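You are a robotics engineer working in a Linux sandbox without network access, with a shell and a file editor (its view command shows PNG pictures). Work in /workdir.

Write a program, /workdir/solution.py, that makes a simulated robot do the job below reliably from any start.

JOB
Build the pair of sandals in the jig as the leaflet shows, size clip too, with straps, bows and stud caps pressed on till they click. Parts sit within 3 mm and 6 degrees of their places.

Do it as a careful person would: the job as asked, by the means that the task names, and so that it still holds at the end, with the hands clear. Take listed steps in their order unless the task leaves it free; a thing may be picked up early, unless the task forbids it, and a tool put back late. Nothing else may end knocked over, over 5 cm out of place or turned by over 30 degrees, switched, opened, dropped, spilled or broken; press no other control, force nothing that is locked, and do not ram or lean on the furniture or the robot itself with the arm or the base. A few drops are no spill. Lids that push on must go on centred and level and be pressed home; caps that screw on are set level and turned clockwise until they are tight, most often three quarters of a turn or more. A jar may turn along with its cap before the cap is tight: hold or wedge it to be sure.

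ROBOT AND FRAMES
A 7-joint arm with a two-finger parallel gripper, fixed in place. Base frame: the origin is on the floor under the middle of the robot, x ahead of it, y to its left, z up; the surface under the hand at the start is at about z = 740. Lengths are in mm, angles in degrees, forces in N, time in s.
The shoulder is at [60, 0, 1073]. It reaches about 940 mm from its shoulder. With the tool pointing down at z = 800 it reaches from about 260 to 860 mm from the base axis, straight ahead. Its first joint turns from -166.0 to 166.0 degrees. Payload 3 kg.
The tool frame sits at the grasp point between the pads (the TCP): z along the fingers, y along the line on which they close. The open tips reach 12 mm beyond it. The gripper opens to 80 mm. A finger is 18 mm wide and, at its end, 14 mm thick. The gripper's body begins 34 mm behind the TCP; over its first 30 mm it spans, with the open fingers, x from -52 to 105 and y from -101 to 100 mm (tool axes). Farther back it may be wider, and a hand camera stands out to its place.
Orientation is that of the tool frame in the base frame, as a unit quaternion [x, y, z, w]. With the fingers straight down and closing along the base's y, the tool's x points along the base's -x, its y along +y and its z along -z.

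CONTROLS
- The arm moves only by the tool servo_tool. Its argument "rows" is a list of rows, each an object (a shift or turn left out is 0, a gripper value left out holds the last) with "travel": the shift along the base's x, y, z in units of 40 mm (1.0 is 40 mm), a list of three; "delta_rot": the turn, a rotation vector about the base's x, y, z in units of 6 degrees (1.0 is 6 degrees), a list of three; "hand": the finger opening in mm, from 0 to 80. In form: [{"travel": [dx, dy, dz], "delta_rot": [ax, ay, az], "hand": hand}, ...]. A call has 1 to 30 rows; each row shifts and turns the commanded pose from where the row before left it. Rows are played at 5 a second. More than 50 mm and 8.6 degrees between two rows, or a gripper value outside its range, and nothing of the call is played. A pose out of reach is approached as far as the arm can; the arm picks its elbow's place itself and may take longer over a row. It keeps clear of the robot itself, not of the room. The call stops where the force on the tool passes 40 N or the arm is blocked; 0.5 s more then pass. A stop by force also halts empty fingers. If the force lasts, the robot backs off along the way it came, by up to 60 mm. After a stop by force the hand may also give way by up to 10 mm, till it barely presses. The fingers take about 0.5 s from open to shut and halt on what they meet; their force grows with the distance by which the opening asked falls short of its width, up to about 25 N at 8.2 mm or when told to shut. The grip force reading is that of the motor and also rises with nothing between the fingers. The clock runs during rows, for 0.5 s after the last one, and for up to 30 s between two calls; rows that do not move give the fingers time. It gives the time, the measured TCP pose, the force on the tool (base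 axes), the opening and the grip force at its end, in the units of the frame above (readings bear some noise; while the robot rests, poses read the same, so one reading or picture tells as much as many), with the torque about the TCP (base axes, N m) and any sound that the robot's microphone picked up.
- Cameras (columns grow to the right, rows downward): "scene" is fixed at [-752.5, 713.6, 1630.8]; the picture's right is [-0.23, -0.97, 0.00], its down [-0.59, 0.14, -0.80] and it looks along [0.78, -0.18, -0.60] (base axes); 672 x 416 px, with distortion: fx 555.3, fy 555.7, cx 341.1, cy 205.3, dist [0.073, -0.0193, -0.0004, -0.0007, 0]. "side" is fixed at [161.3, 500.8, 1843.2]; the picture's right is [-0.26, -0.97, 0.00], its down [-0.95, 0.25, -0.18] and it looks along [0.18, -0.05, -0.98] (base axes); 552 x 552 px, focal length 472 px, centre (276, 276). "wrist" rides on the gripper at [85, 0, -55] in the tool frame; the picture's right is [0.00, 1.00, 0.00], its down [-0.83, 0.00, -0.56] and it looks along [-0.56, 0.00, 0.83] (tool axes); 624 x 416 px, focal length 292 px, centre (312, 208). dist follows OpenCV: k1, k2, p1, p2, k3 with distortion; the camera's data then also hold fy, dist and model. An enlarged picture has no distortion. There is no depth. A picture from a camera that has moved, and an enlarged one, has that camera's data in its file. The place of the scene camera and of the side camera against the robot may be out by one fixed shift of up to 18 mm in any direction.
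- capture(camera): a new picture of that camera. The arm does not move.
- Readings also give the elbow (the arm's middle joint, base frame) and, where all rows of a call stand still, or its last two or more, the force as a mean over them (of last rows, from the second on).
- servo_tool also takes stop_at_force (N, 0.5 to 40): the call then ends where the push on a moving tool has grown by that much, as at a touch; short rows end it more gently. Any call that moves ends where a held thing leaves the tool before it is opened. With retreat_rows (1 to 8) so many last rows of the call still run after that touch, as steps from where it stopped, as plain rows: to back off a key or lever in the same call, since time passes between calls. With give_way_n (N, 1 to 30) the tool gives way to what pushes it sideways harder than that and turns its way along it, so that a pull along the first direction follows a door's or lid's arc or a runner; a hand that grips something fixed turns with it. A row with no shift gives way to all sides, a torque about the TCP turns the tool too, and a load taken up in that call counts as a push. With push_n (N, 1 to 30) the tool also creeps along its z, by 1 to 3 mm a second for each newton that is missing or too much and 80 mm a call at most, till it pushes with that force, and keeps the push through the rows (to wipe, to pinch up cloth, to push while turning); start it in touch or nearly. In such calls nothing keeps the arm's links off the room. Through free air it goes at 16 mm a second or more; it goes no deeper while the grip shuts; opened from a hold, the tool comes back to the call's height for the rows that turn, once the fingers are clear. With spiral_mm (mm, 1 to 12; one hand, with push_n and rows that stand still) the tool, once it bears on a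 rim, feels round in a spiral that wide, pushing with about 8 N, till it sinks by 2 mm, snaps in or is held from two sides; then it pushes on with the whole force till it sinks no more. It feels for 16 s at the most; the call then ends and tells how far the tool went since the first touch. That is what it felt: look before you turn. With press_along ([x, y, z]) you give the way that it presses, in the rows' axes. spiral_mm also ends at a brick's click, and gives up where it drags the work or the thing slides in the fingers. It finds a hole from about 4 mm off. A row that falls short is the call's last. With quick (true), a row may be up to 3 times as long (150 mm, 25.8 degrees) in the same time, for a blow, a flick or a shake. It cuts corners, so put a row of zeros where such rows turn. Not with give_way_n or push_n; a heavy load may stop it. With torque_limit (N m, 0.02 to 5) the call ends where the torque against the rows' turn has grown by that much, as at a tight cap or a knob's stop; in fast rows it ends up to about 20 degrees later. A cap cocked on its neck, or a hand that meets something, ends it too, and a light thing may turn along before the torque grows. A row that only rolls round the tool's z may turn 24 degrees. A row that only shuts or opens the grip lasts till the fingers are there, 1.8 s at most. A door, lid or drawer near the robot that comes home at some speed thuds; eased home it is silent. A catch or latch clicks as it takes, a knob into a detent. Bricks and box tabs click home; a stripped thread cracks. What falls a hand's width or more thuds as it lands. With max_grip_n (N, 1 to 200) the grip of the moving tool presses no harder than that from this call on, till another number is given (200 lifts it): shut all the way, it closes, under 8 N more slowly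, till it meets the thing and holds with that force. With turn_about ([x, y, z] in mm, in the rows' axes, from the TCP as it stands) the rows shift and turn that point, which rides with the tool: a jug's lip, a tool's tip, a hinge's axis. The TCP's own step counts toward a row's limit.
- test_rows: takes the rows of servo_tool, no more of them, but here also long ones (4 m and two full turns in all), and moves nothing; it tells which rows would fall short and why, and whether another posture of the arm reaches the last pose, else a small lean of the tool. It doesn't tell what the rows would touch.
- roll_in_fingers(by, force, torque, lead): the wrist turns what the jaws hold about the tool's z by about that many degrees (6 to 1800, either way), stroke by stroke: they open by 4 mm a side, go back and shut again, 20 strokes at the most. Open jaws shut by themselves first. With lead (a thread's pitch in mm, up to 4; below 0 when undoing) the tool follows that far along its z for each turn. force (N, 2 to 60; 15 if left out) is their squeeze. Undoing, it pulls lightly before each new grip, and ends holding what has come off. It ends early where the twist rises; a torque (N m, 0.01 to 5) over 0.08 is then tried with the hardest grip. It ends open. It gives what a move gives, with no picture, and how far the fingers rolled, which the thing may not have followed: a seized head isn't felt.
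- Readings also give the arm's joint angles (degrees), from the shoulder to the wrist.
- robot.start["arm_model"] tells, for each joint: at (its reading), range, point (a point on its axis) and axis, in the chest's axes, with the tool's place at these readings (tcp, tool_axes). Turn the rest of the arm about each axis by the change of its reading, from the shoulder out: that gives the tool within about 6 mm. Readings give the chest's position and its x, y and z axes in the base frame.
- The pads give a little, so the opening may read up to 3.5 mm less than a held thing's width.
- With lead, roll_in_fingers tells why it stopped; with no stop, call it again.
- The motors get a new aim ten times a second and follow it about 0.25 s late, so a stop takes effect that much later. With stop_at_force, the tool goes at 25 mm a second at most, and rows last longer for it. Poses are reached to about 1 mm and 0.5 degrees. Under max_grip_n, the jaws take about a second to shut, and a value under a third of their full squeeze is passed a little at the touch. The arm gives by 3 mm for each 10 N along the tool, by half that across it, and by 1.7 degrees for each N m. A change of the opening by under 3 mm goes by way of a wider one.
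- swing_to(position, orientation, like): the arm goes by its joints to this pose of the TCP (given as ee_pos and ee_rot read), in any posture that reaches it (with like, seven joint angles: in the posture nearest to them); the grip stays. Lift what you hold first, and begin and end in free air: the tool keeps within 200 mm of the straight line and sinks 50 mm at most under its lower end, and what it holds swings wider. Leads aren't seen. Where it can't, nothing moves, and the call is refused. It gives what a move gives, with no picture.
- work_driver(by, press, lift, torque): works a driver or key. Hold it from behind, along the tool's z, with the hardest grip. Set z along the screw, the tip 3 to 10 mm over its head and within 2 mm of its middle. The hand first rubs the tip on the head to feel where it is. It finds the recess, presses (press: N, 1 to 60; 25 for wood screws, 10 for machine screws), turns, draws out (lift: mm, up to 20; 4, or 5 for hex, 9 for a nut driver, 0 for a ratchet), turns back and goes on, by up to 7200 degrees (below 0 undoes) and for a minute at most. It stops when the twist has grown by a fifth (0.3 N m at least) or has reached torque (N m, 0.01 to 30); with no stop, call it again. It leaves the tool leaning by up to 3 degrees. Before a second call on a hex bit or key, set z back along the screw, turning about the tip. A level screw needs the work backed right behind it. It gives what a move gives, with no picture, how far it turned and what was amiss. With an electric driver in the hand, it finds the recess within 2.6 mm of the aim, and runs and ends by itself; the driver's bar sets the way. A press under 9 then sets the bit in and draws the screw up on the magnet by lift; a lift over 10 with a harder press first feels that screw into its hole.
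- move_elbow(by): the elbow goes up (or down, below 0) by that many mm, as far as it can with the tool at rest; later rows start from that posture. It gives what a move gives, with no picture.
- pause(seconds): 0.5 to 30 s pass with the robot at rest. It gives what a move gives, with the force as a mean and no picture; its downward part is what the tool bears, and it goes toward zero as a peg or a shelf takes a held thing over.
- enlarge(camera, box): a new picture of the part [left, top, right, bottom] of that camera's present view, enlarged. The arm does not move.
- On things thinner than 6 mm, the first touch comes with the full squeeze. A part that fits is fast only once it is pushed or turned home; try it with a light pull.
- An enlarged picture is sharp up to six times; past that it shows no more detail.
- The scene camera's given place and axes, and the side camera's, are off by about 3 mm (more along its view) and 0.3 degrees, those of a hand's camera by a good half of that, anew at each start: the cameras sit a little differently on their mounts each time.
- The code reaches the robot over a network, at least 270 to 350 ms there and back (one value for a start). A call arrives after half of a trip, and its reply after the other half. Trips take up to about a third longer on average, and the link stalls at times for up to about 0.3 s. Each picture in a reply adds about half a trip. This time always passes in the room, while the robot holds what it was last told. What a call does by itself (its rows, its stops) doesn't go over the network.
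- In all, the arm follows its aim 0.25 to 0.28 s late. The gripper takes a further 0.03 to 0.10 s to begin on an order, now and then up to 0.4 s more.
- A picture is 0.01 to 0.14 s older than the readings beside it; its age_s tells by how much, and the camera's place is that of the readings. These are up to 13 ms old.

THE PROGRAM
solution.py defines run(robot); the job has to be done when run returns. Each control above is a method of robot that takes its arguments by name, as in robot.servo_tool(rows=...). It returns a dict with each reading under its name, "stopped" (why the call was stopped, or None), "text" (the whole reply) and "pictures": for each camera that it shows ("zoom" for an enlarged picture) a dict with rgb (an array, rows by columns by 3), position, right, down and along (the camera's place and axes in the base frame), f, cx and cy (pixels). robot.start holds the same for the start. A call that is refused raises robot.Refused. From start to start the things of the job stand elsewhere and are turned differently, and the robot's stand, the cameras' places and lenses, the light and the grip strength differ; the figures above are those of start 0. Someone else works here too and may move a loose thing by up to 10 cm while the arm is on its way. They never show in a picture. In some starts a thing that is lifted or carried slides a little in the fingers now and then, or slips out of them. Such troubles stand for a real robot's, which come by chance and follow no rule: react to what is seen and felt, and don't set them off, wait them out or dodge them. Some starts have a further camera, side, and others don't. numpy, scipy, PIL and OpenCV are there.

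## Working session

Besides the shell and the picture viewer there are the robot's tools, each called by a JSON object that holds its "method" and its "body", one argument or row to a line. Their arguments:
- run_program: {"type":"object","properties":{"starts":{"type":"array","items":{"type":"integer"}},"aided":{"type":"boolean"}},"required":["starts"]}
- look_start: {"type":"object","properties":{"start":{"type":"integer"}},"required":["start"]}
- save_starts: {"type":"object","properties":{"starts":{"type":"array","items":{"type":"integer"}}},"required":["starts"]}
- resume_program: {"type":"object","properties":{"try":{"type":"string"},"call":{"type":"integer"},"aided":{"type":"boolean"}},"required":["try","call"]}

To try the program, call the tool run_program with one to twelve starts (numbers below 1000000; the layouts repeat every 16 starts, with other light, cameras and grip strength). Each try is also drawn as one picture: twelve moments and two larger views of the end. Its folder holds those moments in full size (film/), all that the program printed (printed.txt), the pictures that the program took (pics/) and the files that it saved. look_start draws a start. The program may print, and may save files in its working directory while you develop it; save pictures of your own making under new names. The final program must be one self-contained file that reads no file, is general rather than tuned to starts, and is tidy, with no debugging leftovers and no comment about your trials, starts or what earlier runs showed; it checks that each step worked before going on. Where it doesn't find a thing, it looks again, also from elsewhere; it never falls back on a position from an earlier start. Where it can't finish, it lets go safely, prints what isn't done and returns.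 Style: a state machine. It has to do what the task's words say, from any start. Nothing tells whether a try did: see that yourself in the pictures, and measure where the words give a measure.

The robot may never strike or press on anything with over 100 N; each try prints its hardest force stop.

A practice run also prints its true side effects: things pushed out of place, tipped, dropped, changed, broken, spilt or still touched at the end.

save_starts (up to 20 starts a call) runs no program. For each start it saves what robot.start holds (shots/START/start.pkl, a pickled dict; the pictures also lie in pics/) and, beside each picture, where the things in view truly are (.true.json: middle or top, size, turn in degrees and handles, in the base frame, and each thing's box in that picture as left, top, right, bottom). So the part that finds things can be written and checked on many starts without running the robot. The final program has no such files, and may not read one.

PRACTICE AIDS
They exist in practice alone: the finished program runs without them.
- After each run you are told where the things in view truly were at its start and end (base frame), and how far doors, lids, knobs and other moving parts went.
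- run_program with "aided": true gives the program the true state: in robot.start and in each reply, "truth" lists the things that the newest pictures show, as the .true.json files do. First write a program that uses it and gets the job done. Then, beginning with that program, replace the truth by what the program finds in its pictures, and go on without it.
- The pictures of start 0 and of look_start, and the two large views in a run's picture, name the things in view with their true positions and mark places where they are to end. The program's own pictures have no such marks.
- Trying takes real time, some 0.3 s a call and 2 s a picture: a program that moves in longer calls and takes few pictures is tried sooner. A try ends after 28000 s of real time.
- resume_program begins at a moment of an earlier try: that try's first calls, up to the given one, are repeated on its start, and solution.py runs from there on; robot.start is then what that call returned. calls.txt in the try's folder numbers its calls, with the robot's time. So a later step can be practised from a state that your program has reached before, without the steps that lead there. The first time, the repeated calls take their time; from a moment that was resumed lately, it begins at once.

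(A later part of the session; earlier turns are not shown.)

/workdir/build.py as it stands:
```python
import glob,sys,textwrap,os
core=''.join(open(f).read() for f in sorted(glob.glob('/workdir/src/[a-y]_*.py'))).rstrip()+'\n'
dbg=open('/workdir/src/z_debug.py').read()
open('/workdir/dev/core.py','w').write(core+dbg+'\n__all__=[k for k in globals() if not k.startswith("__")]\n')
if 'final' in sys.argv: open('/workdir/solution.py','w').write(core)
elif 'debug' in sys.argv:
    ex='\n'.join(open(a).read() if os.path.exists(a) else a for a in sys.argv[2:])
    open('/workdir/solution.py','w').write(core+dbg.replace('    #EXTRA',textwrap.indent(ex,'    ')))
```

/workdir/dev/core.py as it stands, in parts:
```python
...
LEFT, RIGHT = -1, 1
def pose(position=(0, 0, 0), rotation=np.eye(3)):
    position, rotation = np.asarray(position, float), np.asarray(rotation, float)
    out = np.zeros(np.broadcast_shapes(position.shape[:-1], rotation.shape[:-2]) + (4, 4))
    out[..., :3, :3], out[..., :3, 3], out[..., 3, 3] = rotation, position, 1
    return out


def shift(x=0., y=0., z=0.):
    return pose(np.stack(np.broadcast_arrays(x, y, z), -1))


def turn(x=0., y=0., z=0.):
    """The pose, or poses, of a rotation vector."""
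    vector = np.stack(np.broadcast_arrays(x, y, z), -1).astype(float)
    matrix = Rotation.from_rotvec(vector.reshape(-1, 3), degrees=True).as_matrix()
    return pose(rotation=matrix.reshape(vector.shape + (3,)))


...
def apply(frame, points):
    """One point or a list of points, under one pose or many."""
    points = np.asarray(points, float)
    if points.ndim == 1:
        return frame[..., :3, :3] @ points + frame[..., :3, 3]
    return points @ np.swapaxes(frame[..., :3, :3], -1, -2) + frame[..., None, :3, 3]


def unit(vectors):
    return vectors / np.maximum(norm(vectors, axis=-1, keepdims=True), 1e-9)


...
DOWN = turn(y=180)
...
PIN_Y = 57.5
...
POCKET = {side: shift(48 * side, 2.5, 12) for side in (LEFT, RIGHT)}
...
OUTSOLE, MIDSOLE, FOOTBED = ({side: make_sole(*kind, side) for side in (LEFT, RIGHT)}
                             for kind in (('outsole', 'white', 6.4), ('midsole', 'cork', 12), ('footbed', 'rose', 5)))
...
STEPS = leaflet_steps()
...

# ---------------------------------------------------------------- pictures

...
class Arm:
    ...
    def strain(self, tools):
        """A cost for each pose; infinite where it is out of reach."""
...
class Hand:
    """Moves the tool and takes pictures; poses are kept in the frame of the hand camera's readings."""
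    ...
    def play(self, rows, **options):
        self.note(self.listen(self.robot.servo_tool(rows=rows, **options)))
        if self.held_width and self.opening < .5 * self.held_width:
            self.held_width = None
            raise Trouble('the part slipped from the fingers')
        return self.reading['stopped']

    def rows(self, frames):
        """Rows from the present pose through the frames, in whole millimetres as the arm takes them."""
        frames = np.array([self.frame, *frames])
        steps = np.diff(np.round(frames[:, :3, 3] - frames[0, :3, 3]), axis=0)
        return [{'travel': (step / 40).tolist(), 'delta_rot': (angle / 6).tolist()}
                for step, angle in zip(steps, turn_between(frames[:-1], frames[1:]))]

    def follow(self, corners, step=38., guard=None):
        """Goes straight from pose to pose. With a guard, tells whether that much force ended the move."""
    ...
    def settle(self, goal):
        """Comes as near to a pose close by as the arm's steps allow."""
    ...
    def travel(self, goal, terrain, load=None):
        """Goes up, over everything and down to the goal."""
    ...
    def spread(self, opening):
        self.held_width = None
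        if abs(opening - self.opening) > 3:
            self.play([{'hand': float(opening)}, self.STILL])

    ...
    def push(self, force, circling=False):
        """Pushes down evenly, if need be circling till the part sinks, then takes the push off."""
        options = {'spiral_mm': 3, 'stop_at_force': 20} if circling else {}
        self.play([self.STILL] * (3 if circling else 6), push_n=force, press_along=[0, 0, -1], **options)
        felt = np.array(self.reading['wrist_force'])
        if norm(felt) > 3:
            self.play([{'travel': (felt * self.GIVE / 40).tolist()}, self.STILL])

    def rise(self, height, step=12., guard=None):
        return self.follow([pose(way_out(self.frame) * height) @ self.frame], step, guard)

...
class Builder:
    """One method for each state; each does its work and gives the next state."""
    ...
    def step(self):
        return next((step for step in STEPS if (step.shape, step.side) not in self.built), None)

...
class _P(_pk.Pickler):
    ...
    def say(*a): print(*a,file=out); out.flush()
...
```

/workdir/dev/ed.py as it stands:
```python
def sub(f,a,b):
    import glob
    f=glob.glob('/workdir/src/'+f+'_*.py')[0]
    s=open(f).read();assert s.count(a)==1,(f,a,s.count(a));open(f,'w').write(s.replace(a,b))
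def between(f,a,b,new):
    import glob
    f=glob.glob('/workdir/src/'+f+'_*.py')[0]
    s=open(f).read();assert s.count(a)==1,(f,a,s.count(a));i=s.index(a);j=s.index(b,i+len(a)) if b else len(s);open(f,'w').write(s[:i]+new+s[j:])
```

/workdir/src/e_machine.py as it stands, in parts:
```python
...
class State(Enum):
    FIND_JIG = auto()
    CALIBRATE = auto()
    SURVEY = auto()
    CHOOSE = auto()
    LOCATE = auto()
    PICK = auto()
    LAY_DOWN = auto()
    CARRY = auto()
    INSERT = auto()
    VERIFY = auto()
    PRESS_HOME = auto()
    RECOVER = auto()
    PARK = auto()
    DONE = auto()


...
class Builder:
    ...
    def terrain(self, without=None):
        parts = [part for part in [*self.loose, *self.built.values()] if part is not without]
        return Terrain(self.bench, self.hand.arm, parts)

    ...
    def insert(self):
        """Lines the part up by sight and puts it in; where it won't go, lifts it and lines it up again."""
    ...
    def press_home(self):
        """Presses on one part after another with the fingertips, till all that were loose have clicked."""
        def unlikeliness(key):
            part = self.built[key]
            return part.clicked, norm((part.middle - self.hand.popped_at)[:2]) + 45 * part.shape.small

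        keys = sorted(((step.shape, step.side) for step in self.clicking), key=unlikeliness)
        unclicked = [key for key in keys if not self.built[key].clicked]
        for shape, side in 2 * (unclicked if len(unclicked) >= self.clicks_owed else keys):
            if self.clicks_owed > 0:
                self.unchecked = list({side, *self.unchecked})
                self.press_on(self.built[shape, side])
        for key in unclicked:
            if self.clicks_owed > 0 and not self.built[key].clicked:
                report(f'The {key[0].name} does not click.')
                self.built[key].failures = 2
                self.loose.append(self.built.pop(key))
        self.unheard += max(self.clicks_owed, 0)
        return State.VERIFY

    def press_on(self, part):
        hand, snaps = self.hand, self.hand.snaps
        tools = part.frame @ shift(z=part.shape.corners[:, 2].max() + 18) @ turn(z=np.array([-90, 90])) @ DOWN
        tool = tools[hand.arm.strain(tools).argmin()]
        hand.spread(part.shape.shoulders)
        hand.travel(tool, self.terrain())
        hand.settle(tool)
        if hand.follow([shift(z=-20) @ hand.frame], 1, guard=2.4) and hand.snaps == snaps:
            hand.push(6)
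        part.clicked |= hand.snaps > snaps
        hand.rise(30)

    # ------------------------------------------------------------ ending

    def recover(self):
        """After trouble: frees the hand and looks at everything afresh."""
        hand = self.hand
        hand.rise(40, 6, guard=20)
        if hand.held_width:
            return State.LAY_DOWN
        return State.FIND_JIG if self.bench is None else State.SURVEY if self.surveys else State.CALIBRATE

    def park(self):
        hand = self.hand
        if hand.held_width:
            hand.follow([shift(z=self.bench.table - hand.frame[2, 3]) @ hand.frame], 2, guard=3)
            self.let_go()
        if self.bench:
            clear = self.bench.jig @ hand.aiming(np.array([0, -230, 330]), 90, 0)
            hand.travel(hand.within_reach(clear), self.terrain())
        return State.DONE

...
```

```bash
cd /workdir && cat src/c_plan.py | sed -n '215,$p'
```

```text
        return (sample(self.exact, self.bench.cells(rays), False) > rays[..., 2] - self.bench.table).any(1)

    def free_spots(self, radius, shoulder):
        """Places on the bare table, in easy reach, with room round them."""
        bench = self.bench
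        room = cv2.distanceTransform(bench.usable & (self.exact == 0), cv2.DIST_L2, 5) * Bench.CELL
        base = apply(bench.to_jig, shoulder)
        reach = np.hypot(bench.x - base[0], bench.y - base[1])
        merit = np.minimum(room, radius + 35) - .2 * np.maximum(abs(reach - 560) - 70, 0) - .02 * abs(bench.x)
        merit -= .5 * np.maximum(180 - np.maximum(abs(bench.x), abs(bench.y)), 0)
        merit[(room < min(radius, 38) + 6) | (abs(bench.x) > 430)] = -np.inf
        spots = []
        while len(spots) < 6 and np.isfinite(merit.max()):
            x, y = bench.x.flat[merit.argmax()], bench.y.flat[merit.argmax()]
            spots.append(apply(bench.jig, (x, y, 0)))
            merit[np.hypot(bench.x - x, bench.y - y) < 90] = -np.inf
        return spots


# ---------------------------------------------------------------- reach and grips

Posture = namedtuple('Posture', 'wrist span flex twist roll')


class Arm:
    """Which tool poses the arm takes with ease, elbow up and wrist not flipped."""

    UPPER, FORE, WRIST_OFFSET, HAND = 326.6, 392.8, 88., 207.

    def __init__(self, start):
        model = start['arm_model']
        self.shoulder = np.array(start['chest position']) + np.array(model['point'][0]) @ np.array(start['chest axes'])
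        self.roll_range = np.array(model['range'][6])

    def bearing(self, point):
        offset = point - self.shoulder
        return np.degrees(np.arctan2(offset[..., 1], offset[..., 0]))

    def polar(self, tools):
        """Bearing, radius, height, lean about two level axes, and the spin within the wrist's range."""
        place = tools[..., :3, 3]
        bearing = self.bearing(place)
        local = turn(z=-bearing) @ tools
        lean_x, lean_y, _ = np.moveaxis(tipping(-UP, local[..., :3, 2]), -1, 0)
        level = turn(-lean_x, -lean_y) @ local
        spin = wrap(np.degrees(np.arctan2(-level[..., 1, 0], -level[..., 0, 0])), -180 - self.roll_range.mean())
        return np.array([bearing, norm((place - self.shoulder)[..., :2], axis=-1), place[..., 2], lean_x, lean_y, spin])

    def posture(self, tools):
        """For each pose: the frame of the forearm's end, its distance from the shoulder and the wrist's angles."""
        axis, back = tools[..., :3, 2], -tools[..., :3, 0]
        flange = tools[..., :3, 3] - self.HAND * axis - self.shoulder
        forearm = outward = unit(flange * (1, 1, 0))
        for _ in range(4):
            hinge = unit(np.cross(forearm, axis))
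            hinge = hinge * np.sign(dot(hinge, np.cross(UP, outward)))[..., None]
            offset = np.cross(axis, hinge)
            wrist = flange - self.WRIST_OFFSET * offset
            span, outward = norm(wrist, axis=-1), unit(wrist * (1, 1, 0))
            bend = np.arccos(np.clip((self.FORE ** 2 + span ** 2 - self.UPPER ** 2) / (2 * self.FORE * span), -1, 1))
            slope = (np.arcsin(wrist[..., 2] / span) - bend - np.radians(12.1))[..., None]
            forearm = outward * np.cos(slope) + UP * np.sin(slope)
        flex = np.degrees(np.arctan2(dot(forearm, offset), dot(forearm, axis)))
        twist = np.degrees(np.arccos(np.clip(dot(hinge, np.cross(UP, outward)), -1, 1)))
        roll = np.degrees(np.arctan2(dot(np.cross(offset, back), axis), dot(offset, back)))
        frame = pose(wrist + self.shoulder, np.stack([forearm, hinge, np.cross(forearm, hinge)], -1))
        return Posture(frame, span, flex, twist, roll)

    def strain(self, tools):
        """A cost for each pose; infinite where it is out of reach."""
        wrist, span, flex, twist, roll = self.posture(tools)
        spin, middle = self.polar(tools)[5], self.roll_range.mean()
        roll = wrap(roll, -spin - 180)
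        spare = np.ptp(self.roll_range) / 2 - np.maximum(abs(roll - middle), abs(spin + middle))
        possible = ((span < 716) & (norm(wrist[..., :2, 3] - self.shoulder[:2], axis=-1) > 180)
                    & (norm(tools[..., :2, 3], axis=-1) > 280) & (flex > 8) & (flex < 165) & (twist < 80) & (spare > 12))
        cost = ((np.maximum(span - 680, 0) / 14) ** 2 + (twist / 60) ** 2 + (np.maximum(25 - flex, 0) / 8) ** 2
                + (np.maximum(40 - spare, 0) / 14) ** 2 + abs(roll) / 120)
        return np.where(possible, cost, np.inf)

    def sweep(self, start, end):
        """Poses from one to the other, round the shoulder, rolling the way that the wrist allows."""
        ends = self.polar(start), self.polar(end)
        change = ends[1] - ends[0]
        change[0] = wrap(change[0])
        length = norm([np.radians(change[0]) * max(ends[0][1], ends[1][1]), change[1], change[2]])
        angle = abs(change[0] + change[5]) + norm(change[3:5])
        share = np.linspace(0, 1, int(max(length / 36, angle / 7)) + 2)
        bearing, radius, z, lean_x, lean_y, spin = (ends[0] + np.outer(share, change)).T
        return (shift(*self.shoulder[:2]) @ turn(z=bearing) @ shift(radius, 0, z) @ turn(lean_x, lean_y)
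                @ turn(z=spin) @ DOWN)


def way_out(tools):
    """The direction nearest to straight up in which the fingers can leave what lies between them."""
    closing = tools[..., :3, 1]
    return unit(UP - closing * closing[..., 2:])


def lean_cost(tools):
    lean = np.degrees(np.arccos(np.clip(-tools[..., 2, 2], -1, 1)))
    return np.where((lean < 72) & (abs(tools[..., 2, 1]) < .7), (lean / 25) ** 2, np.inf)


Grip = namedtuple('Grip', 'cost hold tool grasp')
Grip.__doc__ = 'A way to pick a part: the tool pose in the base frame, and in the frame of the part.'


class Planner:
    """Chooses how to grip a part so that it can be seated, at once or after laying it down."""

    DETOUR = 14.

    def __init__(self, terrain, shape, seat, accept):
        self.arm, self.terrain, self.shape, self.seat, self.accept = terrain.arm, terrain, shape, seat, accept
        self.overtravel = shift(z=0 if shape.side else -2)
        self.numbers, flip, pitch, aside = grid(range(len(shape.holds)), (0, 180), range(-180, 180, 5), (0, -4, 4))
        points, spins = (np.array([getattr(hold, key) for hold in shape.holds]) for key in ('point', 'spin'))
        self.grasps = (pose(points[self.numbers]) @ turn(z=spins[self.numbers] + flip) @ DOWN @ turn(y=pitch)
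                       @ shift(aside, 0, -4))

    @cached_property
    def seating(self):
        """The costs, grasps and holds with which the part can be pressed home."""
        costs, _, grasps = self.fit(self.overtravel @ self.seat, self.grasps, self.numbers)
        able = np.isfinite(costs) & np.array([hold.seats for hold in self.shape.holds])[self.numbers]
        return costs[able], grasps[able], self.numbers[able]

    def fit(self, frame, grasps, numbers):
        """Backs each grasp off till the hand is free of its surroundings; gives costs, tool poses and grasps."""
        twins = (frame @ self.shape.twins)[:, None]
        tools = twins @ grasps
        costs = self.arm.strain(tools) + lean_cost(tools)
        for number, hold in enumerate(self.shape.holds):
            chosen = np.isfinite(costs) & (numbers == number)
            some = tools[chosen]
            lift, comfort = (np.maximum(need, 0) for need in self.terrain.lift_to_grip(some, hold))
            way = way_out(some)
            tools[chosen] = pose(way * (lift / way[:, 2])[:, None]) @ some
            costs[chosen] += np.where(lift < 14, .02 * lift ** 2 + .5 * np.minimum(comfort - lift, 6), np.inf)
        best = costs.argmin(0), np.arange(len(grasps))
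        return costs[best], tools[best], (inv(twins) @ tools)[best]

    def firmness(self, grasp, hold):
        """The cost of a grasp in itself: off the middle of the pads, or with the part in the hand's way."""
        x, _, z = apply(inv(grasp), hold.point)
        points = apply(inv(grasp), self.shape.skin)
        across, aside, ahead = abs(points[:, 0]), abs(points[:, 1]), points[:, 2]
        gap = hold.opening / 2 - 2 if hold.skew else hold.width / 2 + 1.5
        in_way = (across < 10) & (ahead < 12.5) & (aside > gap) & (aside < hold.opening / 2 + 19)
        in_way |= (across < 55) & (ahead < -31)
        if z > 11.2 or abs(x) > 7.5 or in_way.any():
            return np.inf
        return hold.cost + .1 * (x ** 2 + (z - 4) ** 2)

    def grips(self, frame, extra, grasps, numbers):
        costs, tools, grasps = self.fit(frame, grasps, numbers)
        grips = [Grip(cost + self.firmness(grasp, self.shape.holds[number]), self.shape.holds[number], tool, grasp)
                 for cost, tool, grasp, number in zip(costs + extra, tools, grasps, numbers) if np.isfinite(cost)]
        return sorted((grip for grip in grips if np.isfinite(grip.cost)), key=lambda grip: grip.cost)

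    def direct_grips(self, frame):
        return self.grips(frame, *self.seating)

    def any_grips(self, frame):
        """Grips that lift the part at all; askew only if there are hardly any others."""
        grips = self.grips(frame, 0, self.grasps, self.numbers)
        for number, hold in enumerate(self.shape.holds if len(grips) < 8 else []):
            own = self.numbers == number
            for skew in hold.skew * np.array([-1, -.5, .5, 1] if hold.skew else []):
                swing = about(hold.point, turn(*skew * frame[2, :3]))
                grips += self.grips(frame, abs(skew) / 4, swing @ self.grasps[own], self.numbers[own])
        return sorted(grips, key=lambda grip: grip.cost)

    def pressing_costs(self, tools, hold, slack):
        """The costs of tool poses that have the part in its seat; infinite where the hand lacks room to press."""
        lift, comfort = self.terrain.lift_to_grip(self.overtravel @ tools, hold)
        return np.where(lift > slack, np.inf, self.arm.strain(tools) + lean_cost(tools) + .5 * np.clip(comfort, 0, 6))

    def seated_tool(self, grasp, hold, slack):
        """The easiest tool pose that has the part in its seat, or None."""
        tools = self.seat @ self.shape.twins @ grasp
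        costs = self.pressing_costs(tools, hold, slack)
        return next((tools[k] for k in np.argsort(costs)[:4] if np.isfinite(costs[k]) and self.accept(tools[k])), None)

    def stops(self):
        """All the ways in which the part could lie on a free piece of table, and their tilts."""
        shape, bench = self.shape, self.terrain.bench
        frames = (turn(z=np.arange(0, 360, 20))[:, None] @ shape.rests).reshape(-1, 4, 4)
        frames = pose(-np.c_[shape.middle(frames)[:, :2], shape.bottom(frames)]) @ frames
        spots = np.reshape(self.terrain.free_spots(shape.radius, self.arm.shoulder), (-1, 3))
        frames = (pose(spots)[:, None] @ frames).reshape(-1, 4, 4)
        frames = frames[(self.terrain.depth(self.terrain.roomy, frames, shape.skin) < 1)
                        & bench.may_hold(apply(frames, shape.probes[0][1])).all(1)]
        return frames, np.degrees(np.arccos(np.clip(frames[:, 2, 2], -1, 1)))

    def lay_down(self, grips, tilt_now=np.inf):
        """The cheapest grip and tool pose to lay the part where it can be picked for its seat, or more upright."""
        shape = self.shape
        stops, tilts = self.stops()
        if not len(stops) or not grips:
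            return np.inf, None, None
        twins = shape.twins[::max(1, len(shape.twins) // 4)]
        errors = (0, -14, 14, -28, 28) if shape in (BOW, CAP, CLIP, HEEL_STRAP) else (0,)
        options = []
        for number, grip in enumerate(grips):
            for error in errors:
                tools = stops[:, None] @ twins @ grip.grasp @ turn(y=error)
                stop, _ = np.nonzero(tools[..., 2, 2] < -.3)
                tools = tools[tools[..., 2, 2] < -.3]
                tools = shift(z=shape.bottom(stops[stop]) - shape.bottom(tools @ inv(grip.grasp))) @ tools
                costs = grip.cost + self.arm.strain(tools) + lean_cost(tools) + (error / 7) ** 2 + tilts[stop] / 3
                good = np.isfinite(costs) & (apply(tools, HAND_CORNERS)[..., 2].min(1) > self.terrain.bench.table + 2)
                options += zip(costs[good], stop[good], [number] * good.sum(), tools[good])
        best, onward = (np.inf, None, None), {}
        for cost, stop, number, tool in sorted(options, key=lambda option: option[0])[:3000]:
            if cost + 4 >= best[0] or len(onward) >= 40:
                break
            lift = self.terrain.lift_to_grip(tool[None], grips[number].hold)[0][0]
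            if lift > 3:
                continue
            if stop not in onward:
                following = self.direct_grips(stops[stop])
                onward[stop] = following[0].cost if following else 60 if tilts[stop] < tilt_now - 30 else np.inf
            if cost + onward[stop] < best[0] - 1 and self.accept(tool) and self.accept(grips[number].tool):
                best = cost + onward[stop], grips[number], shift(z=max(lift - grips[number].hold.gap, 0)) @ tool
        return best

    def choose(self, frame, to_seat):
        """The grip for a part that lies so, and whether it goes to its seat in that grip."""
        direct = self.direct_grips(frame)[:8] if to_seat else []
        direct = next((grip for grip in direct if self.accept(grip.tool)
                       and self.seated_tool(grip.grasp, grip.hold, .5) is not None), None)
        if direct and direct.cost < self.DETOUR + 8:
            return direct, True
        grips = self.any_grips(frame)
        tilt = np.degrees(np.arccos(np.clip(frame[2, 2], -1, 1))) if to_seat else np.inf
        cost, grip, _ = self.lay_down(grips[::len(grips) // 50 + 1], tilt)
        return (direct, True) if direct and direct.cost < cost + self.DETOUR else (grip, False)
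```

```bash
cd /workdir && python3 - <<'E'
import sys; sys.path.insert(0,'dev')
from ed import *
sub('e',"    PRESS_HOME = auto()\n","    PRESS_HOME = auto()\n    RECENTRE = auto()\n")
sub('e','''                self.unchecked = list({side, *self.unchecked})
                self.press_on(self.built[shape, side])
''','''                pops, self.unchecked = self.hand.pops, list({side, *self.unchecked})
                self.press_on(self.built[shape, side])
                if pops < self.hand.pops < 20:
                    return State.RECENTRE
''')
between('e','    def press_on(self, part):','    # ------------------------------------------------------------ ending','''    def press_on(self, part):
        hand, snaps = self.hand, self.hand.snaps
        top = part.frame @ shift(z=part.shape.corners[:, 2].max())
        if self.touch(top, part.shape.shoulders) and hand.snaps == snaps:
            hand.push(6)
        part.clicked |= hand.snaps > snaps
        hand.rise(30)

    def touch(self, spot, opening):
        """Brings the fingertips down on both sides of a spot, and tells whether they met anything there."""
        hand = self.hand
        tools = spot @ shift(z=18) @ turn(z=np.array([-90, 90])) @ DOWN
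        tool = tools[hand.arm.strain(tools).argmin()]
        hand.spread(opening)
        hand.travel(tool, self.terrain())
        hand.settle(tool)
        return hand.follow([shift(z=-20) @ hand.frame], 1, guard=2.4)

    def recentre(self):
        """Slides a sandal toward the middle of its pocket, for straps are jarred loose while it bears on the wall."""
        hand = self.hand
        side = RIGHT if apply(self.bench.to_jig, hand.popped_at)[0] > 0 else LEFT
        toe_end = shift(0, PIN_Y + 2, 5)
        spot = self.built[FOOTBED[side], side].frame @ toe_end
        inward = (self.bench.jig @ POCKET[side] @ toe_end - spot)[:3, 3] * (1, 1, 0)
        if self.touch(spot, 12):
            hand.drag(3 * unit(inward), 4)
        hand.rise(60)
        return State.VERIFY

''')
sub('d','''    def rise(self, height''','''    def drag(self, way, force):
        """Bears down on something and draws it along."""
        strokes = self.rows(pose(np.linspace(0, way, 4)) @ self.frame)
        self.play([self.STILL] * 2 + strokes + [self.STILL] * 2, push_n=force, press_along=[0, 0, -1])

    def rise(self, height''')
E
cat dev/ed.py; grep -n "ending" src/e_machine.py; python3 build.py debug "RESUME=('023_start46',560)" "
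def EXPERIMENT(b,robot):
    b.unheard=0; b.tries=99; b.run(State.VERIFY)
"
```

```text
def sub(f,a,b):
    import glob
    f=glob.glob('/workdir/src/'+f+'_*.py')[0]
    s=open(f).read();assert s.count(a)==1,(f,a,s.count(a));open(f,'w').write(s.replace(a,b))
def between(f,a,b,new):
    import glob
    f=glob.glob('/workdir/src/'+f+'_*.py')[0]
    s=open(f).read();assert s.count(a)==1,(f,a,s.count(a));i=s.index(a);j=s.index(b,i+len(a)) if b else len(s);open(f,'w').write(s[:i]+new+s[j:])
490:    # ------------------------------------------------------------ ending
```

{"method": "resume_program", "body": {
  "try": "023_start46",
  "call": 560
}}

```text
start 46: the program ran to its end; ended at 1085 s after 52 calls; force stops 0; side effects: none; picture: runs/027_start46/film.png
truly, at the start (base frame, mm): rubber outsole middle [265.0, 323.0, 772.0], turned -45.0 degrees; cork midsole middle [-29.0, 683.0, 766.0], turned -44.0 degrees; pink footbed middle [392.0, 196.0, 762.0], turned -45.0 degrees; rubber outsole middle [36.0, 621.0, 772.0], turned -44.0 degrees; cork midsole middle [328.0, 260.0, 766.0], turned -45.0 degrees; pink footbed middle [-95.0, 745.0, 762.0], turned -44.0 degrees; size clip middle [354.0, 571.0, 747.0], turned -54.0 degrees; heel strap middle [251.0, 642.0, 755.0], turned -40.0 degrees; instep strap middle [130.0, 810.0, 774.0], turned -27.0 degrees; toe strap middle [64.0, 479.0, 762.0], turned -26.0 degrees; pink bow middle [-26.0, 538.0, 745.0], turned 55.0 degrees; gold stud cap middle [361.0, 661.0, 746.0], turned 111.0 degrees; heel strap middle [585.0, 444.0, 748.0], turned -14.0 degrees; instep strap middle [433.0, 411.0, 774.0], turned -46.0 degrees; toe strap middle [516.0, 275.0, 762.0], turned -123.0 degrees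; pink bow middle [391.0, 521.0, 745.0], turned -36.0 degrees
truly, at the end (base frame, mm): rubber outsole middle [193.0, 571.0, 764.0], turned -45.0 degrees; cork midsole middle [193.0, 572.0, 765.0], turned -45.0 degrees; pink footbed middle [193.0, 572.0, 773.0], turned -45.0 degrees; rubber outsole middle [261.0, 503.0, 764.0], turned -45.0 degrees; cork midsole middle [260.0, 503.0, 765.0], turned -45.0 degrees; pink footbed middle [261.0, 503.0, 773.0], turned -45.0 degrees; size clip middle [354.0, 571.0, 747.0], turned -54.0 degrees; heel strap middle [-148.0, 623.0, 748.0], turned 20.0 degrees; instep strap middle [191.0, 570.0, 790.0], turned 135.0 degrees; toe strap middle [217.0, 597.0, 784.0], turned -45.0 degrees; pink bow middle [-26.0, 538.0, 745.0], turned 55.0 degrees; gold stud cap middle [361.0, 661.0, 746.0], turned 111.0 degrees; heel strap middle [585.0, 444.0, 748.0], turned -14.0 degrees; instep strap middle [259.0, 502.0, 790.0], turned 135.0 degrees; toe strap middle [285.0, 528.0, 784.0], turned -45.0 degrees; pink bow middle [391.0, 521.0, 745.0], turned -36.0 degrees
Not done: left heel strap, right heel strap, left bow, right bow, left stud cap, right stud cap, left size clip
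```

```bash
cd /workdir; cat runs/027_start46/out.txt | cut -c1-150
```

```text
[c560 v1] VERIFY
  seen footR 0.87 1.3,-0.9,0.3/0.1,0,0 | inst 0.59 -0.3,0.5,-0.1/0.3,-0.1,0.5
[c565 v3] VERIFY
  seen footL 0.87 -0.1,0.8,0.2/0.1,-0.1,0.5 | inst 0.58 0,0.6,-0.3/0.5,-0.2,-0.1
[c569 v5] PRESS_HOME
    c578 {'heard': 'pop'} F 1,0.6,2.2 w 21.9
    c579 {'heard': 'pop'} F 0.1,0.1,0.6 w 21.9
  press_on inst 0.1,-1.4,47.9 12-10
[c579 v5] RECENTRE
[c587 v5] VERIFY
  seen footR 0.86 0.9,0.4,0/0.2,-0.1,0.1 | inst 0.61 -0.4,0.3,-0.2/0.5,0.3,0.4
[c592 v7] PRESS_HOME
  press_on inst 0.2,1.4,49.3 13-10
  press_on toe  0.7,-0.1,36.5 14-10
[c606 v7] VERIFY
  seen footR 0.88 0.8,0,0.3/0.1,0,0.1 | inst 0.60 -0.4,0.1,-0.2/0.5,0.5,0.8
[c611 v9] PARK
!! Not done: left heel strap, right heel strap, left bow, right bow, left stud cap, right stud cap, left size clip
end 47s calls 612
```

```bash
cd /workdir && cat build.py && cat > dev/drop.py <<'E'
_rng=np.random.default_rng(int(abs(robot.start['ee_pos'][0])*10+abs(robot.start['ee_pos'][1])*1000+robot.start['pictures']['wrist']['rgb'].sum()%1000))
_todo={int(k) for k in _rng.choice(DROP_STEPS,DROP_N,replace=False)}; say('DROPS',sorted(_todo))
_armed=[False]; _play=Hand.play; _carry=Builder.carry_to
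def carry_to(s,tool):
    k=STEPS.index(s.step) if 0 else [i for i,t in enumerate(STEPS) if t is s.step][0]
    _armed[0]=k in _todo and s.part.shape is s.step.shape and k+1
    try: return _carry(s,tool)
    finally: _armed[0]=False
def play(s,rows,**o):
    if _armed[0] and len(rows)>3 and not o:
        _todo.discard(_armed[0]-1); _armed[0]=False; k=int(_rng.integers(0,len(rows)))
        rows=[dict(r) for r in (rows+[s.STILL]*3)[:k+2]]; rows[k]['hand']=float(s.opening+9); say('!! DROP at row',k)
        w,s.held_width=s.held_width,None; _play(s,rows); s.held_width=w
        return _play(s,[{'hand':0},s.STILL,s.STILL])
    return _play(s,rows,**o)
Hand.play=play; Builder.carry_to=carry_to
E
python3 build.py debug "DROP_STEPS=range(17); DROP_N=5" dev/drop.py
```

```text
import glob,sys,textwrap,os
core=''.join(open(f).read() for f in sorted(glob.glob('/workdir/src/[a-y]_*.py'))).rstrip()+'\n'
dbg=open('/workdir/src/z_debug.py').read()
open('/workdir/dev/core.py','w').write(core+dbg+'\n__all__=[k for k in globals() if not k.startswith("__")]\n')
if 'final' in sys.argv: open('/workdir/solution.py','w').write(core)
elif 'debug' in sys.argv:
    ex='\n'.join(open(a).read() if os.path.exists(a) else a for a in sys.argv[2:])
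    open('/workdir/solution.py','w').write(core+dbg.replace('    #EXTRA',textwrap.indent(ex,'    ')))
```

{"method": "run_program", "body": {
  "starts": [48,49,50,51,52,53],
  "aided": true
}}

```text
start 48: the program ran to its end; ended at 729 s after 384 calls; force stops 0; side effects: none; picture: runs/028_start48/film.png
truly, at the start (base frame, mm): rubber outsole middle [377.0, 278.0, 772.0], turned -51.0 degrees; cork midsole middle [43.0, 601.0, 766.0], turned -44.0 degrees; pink footbed middle [490.0, 138.0, 762.0], turned -51.0 degrees; rubber outsole middle [107.0, 539.0, 772.0], turned -44.0 degrees; cork midsole middle [434.0, 208.0, 766.0], turned -51.0 degrees; pink footbed middle [-23.0, 664.0, 762.0], turned -44.0 degrees; size clip middle [171.0, 356.0, 747.0], turned 12.0 degrees; heel strap middle [341.0, 639.0, 748.0], turned 24.0 degrees; instep strap middle [165.0, 698.0, 774.0], turned -45.0 degrees; toe strap middle [281.0, 817.0, 762.0], turned -109.0 degrees; pink bow middle [-26.0, 514.0, 745.0], turned -176.0 degrees; gold stud cap middle [-103.0, 587.0, 746.0], turned -131.0 degrees; heel strap middle [703.0, 394.0, 748.0], turned -115.0 degrees; instep strap middle [525.0, 337.0, 774.0], turned -45.0 degrees; toe strap middle [533.0, 435.0, 762.0], turned -71.0 degrees; pink bow middle [460.0, 513.0, 745.0], turned -60.0 degrees
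truly, at the end (base frame, mm): rubber outsole middle [263.0, 500.0, 764.0], turned -45.0 degrees; cork midsole middle [80.0, 599.0, 762.0], turned -43.0 degrees; pink footbed middle [490.0, 137.0, 762.0], turned -51.0 degrees; rubber outsole middle [330.0, 434.0, 764.0], turned -45.0 degrees; cork midsole middle [434.0, 208.0, 766.0], turned -51.0 degrees; pink footbed middle [-23.0, 664.0, 762.0], turned -44.0 degrees; size clip middle [171.0, 356.0, 747.0], turned 12.0 degrees; heel strap middle [341.0, 639.0, 748.0], turned 24.0 degrees; instep strap middle [633.0, 346.0, 768.0], turned -60.0 degrees; toe strap middle [281.0, 817.0, 762.0], turned -109.0 degrees; pink bow middle [-26.0, 514.0, 745.0], turned -176.0 degrees; gold stud cap middle [-103.0, 587.0, 746.0], turned -131.0 degrees; heel strap middle [703.0, 394.0, 748.0], turned -115.0 degrees; instep strap middle [525.0, 337.0, 774.0], turned -45.0 degrees; toe strap middle [533.0, 435.0, 762.0], turned -71.0 degrees; pink bow middle [460.0, 513.0, 745.0], turned -60.0 degrees
Not done: left midsole, right midsole, left footbed, right footbed, left toe strap, right toe strap, left instep strap, right instep strap, left heel strap, right heel strap, left bow, right bow, left stud cap, right stud cap, left size clip

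start 49: the program ran to its end; ended at 553 s after 289 calls; force stops 0; side effects: none; picture: runs/028_start49/film.png
truly, at the start (base frame, mm): rubber outsole middle [630.0, 85.0, 772.0], turned -41.0 degrees; cork midsole middle [339.0, 379.0, 766.0], turned -39.0 degrees; pink footbed middle [766.0, -33.0, 762.0], turned -41.0 degrees; rubber outsole middle [409.0, 323.0, 772.0], turned -39.0 degrees; cork midsole middle [698.0, 27.0, 766.0], turned -41.0 degrees; pink footbed middle [269.0, 435.0, 762.0], turned -39.0 degrees; size clip middle [658.0, 365.0, 747.0], turned -45.0 degrees; heel strap middle [527.0, 507.0, 748.0], turned -78.0 degrees; instep strap middle [448.0, 486.0, 774.0], turned -45.0 degrees; toe strap middle [611.0, 460.0, 762.0], turned 146.0 degrees; pink bow middle [455.0, 168.0, 745.0], turned -120.0 degrees; gold stud cap middle [262.0, 305.0, 746.0], turned -100.0 degrees; heel strap middle [728.0, 258.0, 750.0], turned -172.0 degrees; instep strap middle [808.0, 125.0, 774.0], turned -45.0 degrees; toe strap middle [893.0, 190.0, 762.0], turned 23.0 degrees; pink bow middle [663.0, -90.0, 745.0], turned 107.0 degrees
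truly, at the end (base frame, mm): rubber outsole middle [546.0, 289.0, 764.0], turned -45.0 degrees; cork midsole middle [339.0, 379.0, 766.0], turned -39.0 degrees; pink footbed middle [766.0, -33.0, 762.0], turned -41.0 degrees; rubber outsole middle [445.0, 319.0, 764.0], turned -39.0 degrees; cork midsole middle [698.0, 27.0, 766.0], turned -41.0 degrees; pink footbed middle [269.0, 435.0, 762.0], turned -39.0 degrees; size clip middle [658.0, 365.0, 747.0], turned -45.0 degrees; heel strap middle [527.0, 507.0, 748.0], turned -78.0 degrees; instep strap middle [448.0, 486.0, 774.0], turned -45.0 degrees; toe strap middle [611.0, 460.0, 762.0], turned 146.0 degrees; pink bow middle [455.0, 168.0, 745.0], turned -120.0 degrees; gold stud cap middle [262.0, 305.0, 746.0], turned -100.0 degrees; heel strap middle [705.0, -153.0, 748.0], turned 60.0 degrees; instep strap middle [808.0, 125.0, 774.0], turned -45.0 degrees; toe strap middle [893.0, 190.0, 762.0], turned 23.0 degrees; pink bow middle [663.0, -90.0, 745.0], turned 107.0 degrees
Not done: right outsole, left midsole, right midsole, left footbed, right footbed, left toe strap, right toe strap, left instep strap, right instep strap, left heel strap, right heel strap, left bow, right bow, left stud cap, right stud cap, left size clip

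start 50: the program ran to its end; ended at 1094 s after 600 calls; force stops 0; side effects: none; picture: runs/028_start50/film.png
truly, at the start (base frame, mm): rubber outsole middle [650.0, 194.0, 772.0], turned -50.0 degrees; cork midsole middle [314.0, 547.0, 766.0], turned -44.0 degrees; pink footbed middle [767.0, 56.0, 762.0], turned -50.0 degrees; rubber outsole middle [379.0, 485.0, 772.0], turned -44.0 degrees; cork midsole middle [709.0, 125.0, 766.0], turned -50.0 degrees; pink footbed middle [248.0, 609.0, 762.0], turned -44.0 degrees; size clip middle [701.0, 541.0, 747.0], turned 15.0 degrees; heel strap middle [509.0, 671.0, 748.0], turned -74.0 degrees; instep strap middle [451.0, 630.0, 774.0], turned -44.0 degrees; toe strap middle [257.0, 428.0, 762.0], turned 58.0 degrees; pink bow middle [485.0, 232.0, 745.0], turned -130.0 degrees; gold stud cap middle [598.0, 242.0, 746.0], turned -146.0 degrees; heel strap middle [818.0, 398.0, 748.0], turned 146.0 degrees; instep strap middle [792.0, 257.0, 774.0], turned -45.0 degrees; toe strap middle [875.0, 328.0, 762.0], turned -66.0 degrees; pink bow middle [409.0, 385.0, 745.0], turned 75.0 degrees
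truly, at the end (base frame, mm): rubber outsole middle [546.0, 429.0, 764.0], turned -45.0 degrees; cork midsole middle [546.0, 428.0, 765.0], turned -45.0 degrees; pink footbed middle [546.0, 428.0, 773.0], turned -45.0 degrees; rubber outsole middle [614.0, 362.0, 764.0], turned -45.0 degrees; cork midsole middle [615.0, 362.0, 765.0], turned -45.0 degrees; pink footbed middle [614.0, 361.0, 773.0], turned -45.0 degrees; size clip middle [701.0, 541.0, 747.0], turned 15.0 degrees; heel strap middle [509.0, 671.0, 748.0], turned -74.0 degrees; instep strap middle [451.0, 630.0, 774.0], turned -44.0 degrees; toe strap middle [571.0, 453.0, 784.0], turned 135.0 degrees; pink bow middle [485.0, 232.0, 745.0], turned -130.0 degrees; gold stud cap middle [598.0, 242.0, 746.0], turned -146.0 degrees; heel strap middle [816.0, 402.0, 748.0], turned 148.0 degrees; instep strap middle [792.0, 257.0, 774.0], turned -45.0 degrees; toe strap middle [881.0, 379.0, 751.0], turned 105.0 degrees; pink bow middle [409.0, 385.0, 745.0], turned 75.0 degrees
Not done: right toe strap, left instep strap, right instep strap, left heel strap, right heel strap, left bow, right bow, left stud cap, right stud cap, left size clip

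start 51: the program ran to its end; ended at 1684 s after 898 calls; force stops 0; side effects: none; picture: runs/028_start51/film.png
truly, at the start (base frame, mm): rubber outsole middle [538.0, 320.0, 772.0], turned -44.0 degrees; cork midsole middle [182.0, 594.0, 766.0], turned -43.0 degrees; pink footbed middle [668.0, 195.0, 762.0], turned -44.0 degrees; rubber outsole middle [248.0, 534.0, 772.0], turned -43.0 degrees; cork midsole middle [603.0, 258.0, 766.0], turned -44.0 degrees; pink footbed middle [116.0, 655.0, 762.0], turned -43.0 degrees; size clip middle [476.0, 238.0, 747.0], turned 115.0 degrees; heel strap middle [383.0, 713.0, 748.0], turned 134.0 degrees; instep strap middle [298.0, 726.0, 774.0], turned -46.0 degrees; toe strap middle [499.0, 699.0, 762.0], turned 155.0 degrees; pink bow middle [411.0, 322.0, 745.0], turned -37.0 degrees; gold stud cap middle [309.0, 402.0, 746.0], turned -149.0 degrees; heel strap middle [679.0, 507.0, 748.0], turned -117.0 degrees; instep strap middle [721.0, 370.0, 774.0], turned -44.0 degrees; toe strap middle [744.0, 438.0, 762.0], turned -10.0 degrees; pink bow middle [349.0, 356.0, 745.0], turned 113.0 degrees
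truly, at the end (base frame, mm): rubber outsole middle [441.0, 536.0, 764.0], turned -45.0 degrees; cork midsole middle [440.0, 537.0, 765.0], turned -45.0 degrees; pink footbed middle [440.0, 537.0, 773.0], turned -45.0 degrees; rubber outsole middle [507.0, 467.0, 764.0], turned -45.0 degrees; cork midsole middle [507.0, 467.0, 765.0], turned -45.0 degrees; pink footbed middle [507.0, 467.0, 773.0], turned -45.0 degrees; size clip middle [476.0, 238.0, 747.0], turned 115.0 degrees; heel strap middle [383.0, 713.0, 748.0], turned 134.0 degrees; instep strap middle [338.0, 665.0, 779.0], turned 134.0 degrees; toe strap middle [465.0, 562.0, 784.0], turned 134.0 degrees; pink bow middle [411.0, 322.0, 745.0], turned -37.0 degrees; gold stud cap middle [309.0, 402.0, 746.0], turned -149.0 degrees; heel strap middle [679.0, 507.0, 748.0], turned -117.0 degrees; instep strap middle [439.0, 536.0, 790.0], turned -45.0 degrees; toe strap middle [532.0, 492.0, 784.0], turned -45.0 degrees; pink bow middle [349.0, 356.0, 745.0], turned 113.0 degrees
Not done: right instep strap, left heel strap, right heel strap, left bow, right bow, left stud cap, right stud cap, left size clip

start 52: the program ran to its end; ended at 857 s after 454 calls; force stops 0; side effects: none; picture: runs/028_start52/film.png
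truly, at the start (base frame, mm): rubber outsole middle [528.0, 330.0, 772.0], turned -44.0 degrees; cork midsole middle [218.0, 628.0, 766.0], turned -47.0 degrees; pink footbed middle [657.0, 205.0, 762.0], turned -44.0 degrees; rubber outsole middle [279.0, 563.0, 772.0], turned -47.0 degrees; cork midsole middle [592.0, 268.0, 766.0], turned -44.0 degrees; pink footbed middle [156.0, 694.0, 762.0], turned -47.0 degrees; size clip middle [417.0, 249.0, 747.0], turned -127.0 degrees; heel strap middle [375.0, 814.0, 748.0], turned 44.0 degrees; instep strap middle [340.0, 714.0, 774.0], turned -48.0 degrees; toe strap middle [337.0, 415.0, 762.0], turned -56.0 degrees; pink bow middle [571.0, 609.0, 745.0], turned -67.0 degrees; gold stud cap middle [159.0, 515.0, 746.0], turned 118.0 degrees; heel strap middle [701.0, 461.0, 748.0], turned -44.0 degrees; instep strap middle [710.0, 361.0, 774.0], turned -44.0 degrees; toe strap middle [504.0, 179.0, 762.0], turned -133.0 degrees; pink bow middle [416.0, 358.0, 745.0], turned -85.0 degrees
truly, at the end (base frame, mm): rubber outsole middle [440.0, 535.0, 764.0], turned -45.0 degrees; cork midsole middle [440.0, 534.0, 765.0], turned -45.0 degrees; pink footbed middle [646.0, 238.0, 758.0], turned -44.0 degrees; rubber outsole middle [507.0, 468.0, 764.0], turned -46.0 degrees; cork midsole middle [507.0, 468.0, 765.0], turned -45.0 degrees; pink footbed middle [156.0, 694.0, 762.0], turned -47.0 degrees; size clip middle [417.0, 249.0, 747.0], turned -127.0 degrees; heel strap middle [375.0, 814.0, 748.0], turned 44.0 degrees; instep strap middle [340.0, 714.0, 774.0], turned -48.0 degrees; toe strap middle [337.0, 415.0, 762.0], turned -56.0 degrees; pink bow middle [571.0, 609.0, 745.0], turned -67.0 degrees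; gold stud cap middle [159.0, 515.0, 746.0], turned 118.0 degrees; heel strap middle [701.0, 461.0, 748.0], turned -44.0 degrees; instep strap middle [710.0, 361.0, 774.0], turned -44.0 degrees; toe strap middle [504.0, 179.0, 762.0], turned -133.0 degrees; pink bow middle [416.0, 358.0, 745.0], turned -85.0 degrees
Not done: left footbed, right footbed, left toe strap, right toe strap, left instep strap, right instep strap, left heel strap, right heel strap, left bow, right bow, left stud cap, right stud cap, left size clip

start 53: the program ran to its end; ended at 1576 s after 889 calls; force stops 0; side effects: none; picture: runs/028_start53/film.png
truly, at the start (base frame, mm): rubber outsole middle [581.0, 204.0, 772.0], turned -45.0 degrees; cork midsole middle [285.0, 519.0, 766.0], turned -43.0 degrees; pink footbed middle [708.0, 76.0, 762.0], turned -45.0 degrees; rubber outsole middle [351.0, 458.0, 772.0], turned -43.0 degrees; cork midsole middle [644.0, 140.0, 766.0], turned -45.0 degrees; pink footbed middle [219.0, 580.0, 762.0], turned -43.0 degrees; size clip middle [584.0, 484.0, 747.0], turned -130.0 degrees; heel strap middle [358.0, 799.0, 748.0], turned -116.0 degrees; instep strap middle [377.0, 627.0, 774.0], turned -45.0 degrees; toe strap middle [591.0, 554.0, 762.0], turned 163.0 degrees; pink bow middle [471.0, 620.0, 745.0], turned -79.0 degrees; gold stud cap middle [564.0, 54.0, 746.0], turned 2.0 degrees; heel strap middle [679.0, 437.0, 748.0], turned -46.0 degrees; instep strap middle [721.0, 272.0, 774.0], turned -45.0 degrees; toe strap middle [879.0, 329.0, 762.0], turned -72.0 degrees; pink bow middle [360.0, 229.0, 745.0], turned -96.0 degrees
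truly, at the end (base frame, mm): rubber outsole middle [476.0, 430.0, 764.0], turned -45.0 degrees; cork midsole middle [477.0, 430.0, 765.0], turned -45.0 degrees; pink footbed middle [477.0, 430.0, 773.0], turned -45.0 degrees; rubber outsole middle [543.0, 362.0, 764.0], turned -44.0 degrees; cork midsole middle [543.0, 362.0, 765.0], turned -44.0 degrees; pink footbed middle [543.0, 362.0, 773.0], turned -44.0 degrees; size clip middle [584.0, 484.0, 747.0], turned -130.0 degrees; heel strap middle [437.0, 391.0, 788.0], turned -46.0 degrees; instep strap middle [475.0, 429.0, 790.0], turned -45.0 degrees; toe strap middle [502.0, 455.0, 784.0], turned 135.0 degrees; pink bow middle [502.0, 455.0, 808.0], turned -44.0 degrees; gold stud cap middle [564.0, 54.0, 746.0], turned 2.0 degrees; heel strap middle [505.0, 322.0, 788.0], turned -44.0 degrees; instep strap middle [542.0, 360.0, 790.0], turned -44.0 degrees; toe strap middle [568.0, 387.0, 784.0], turned 136.0 degrees; pink bow middle [442.0, 289.0, 745.0], turned -75.0 degrees
Not done: right bow, left stud cap, right stud cap, left size clip
```

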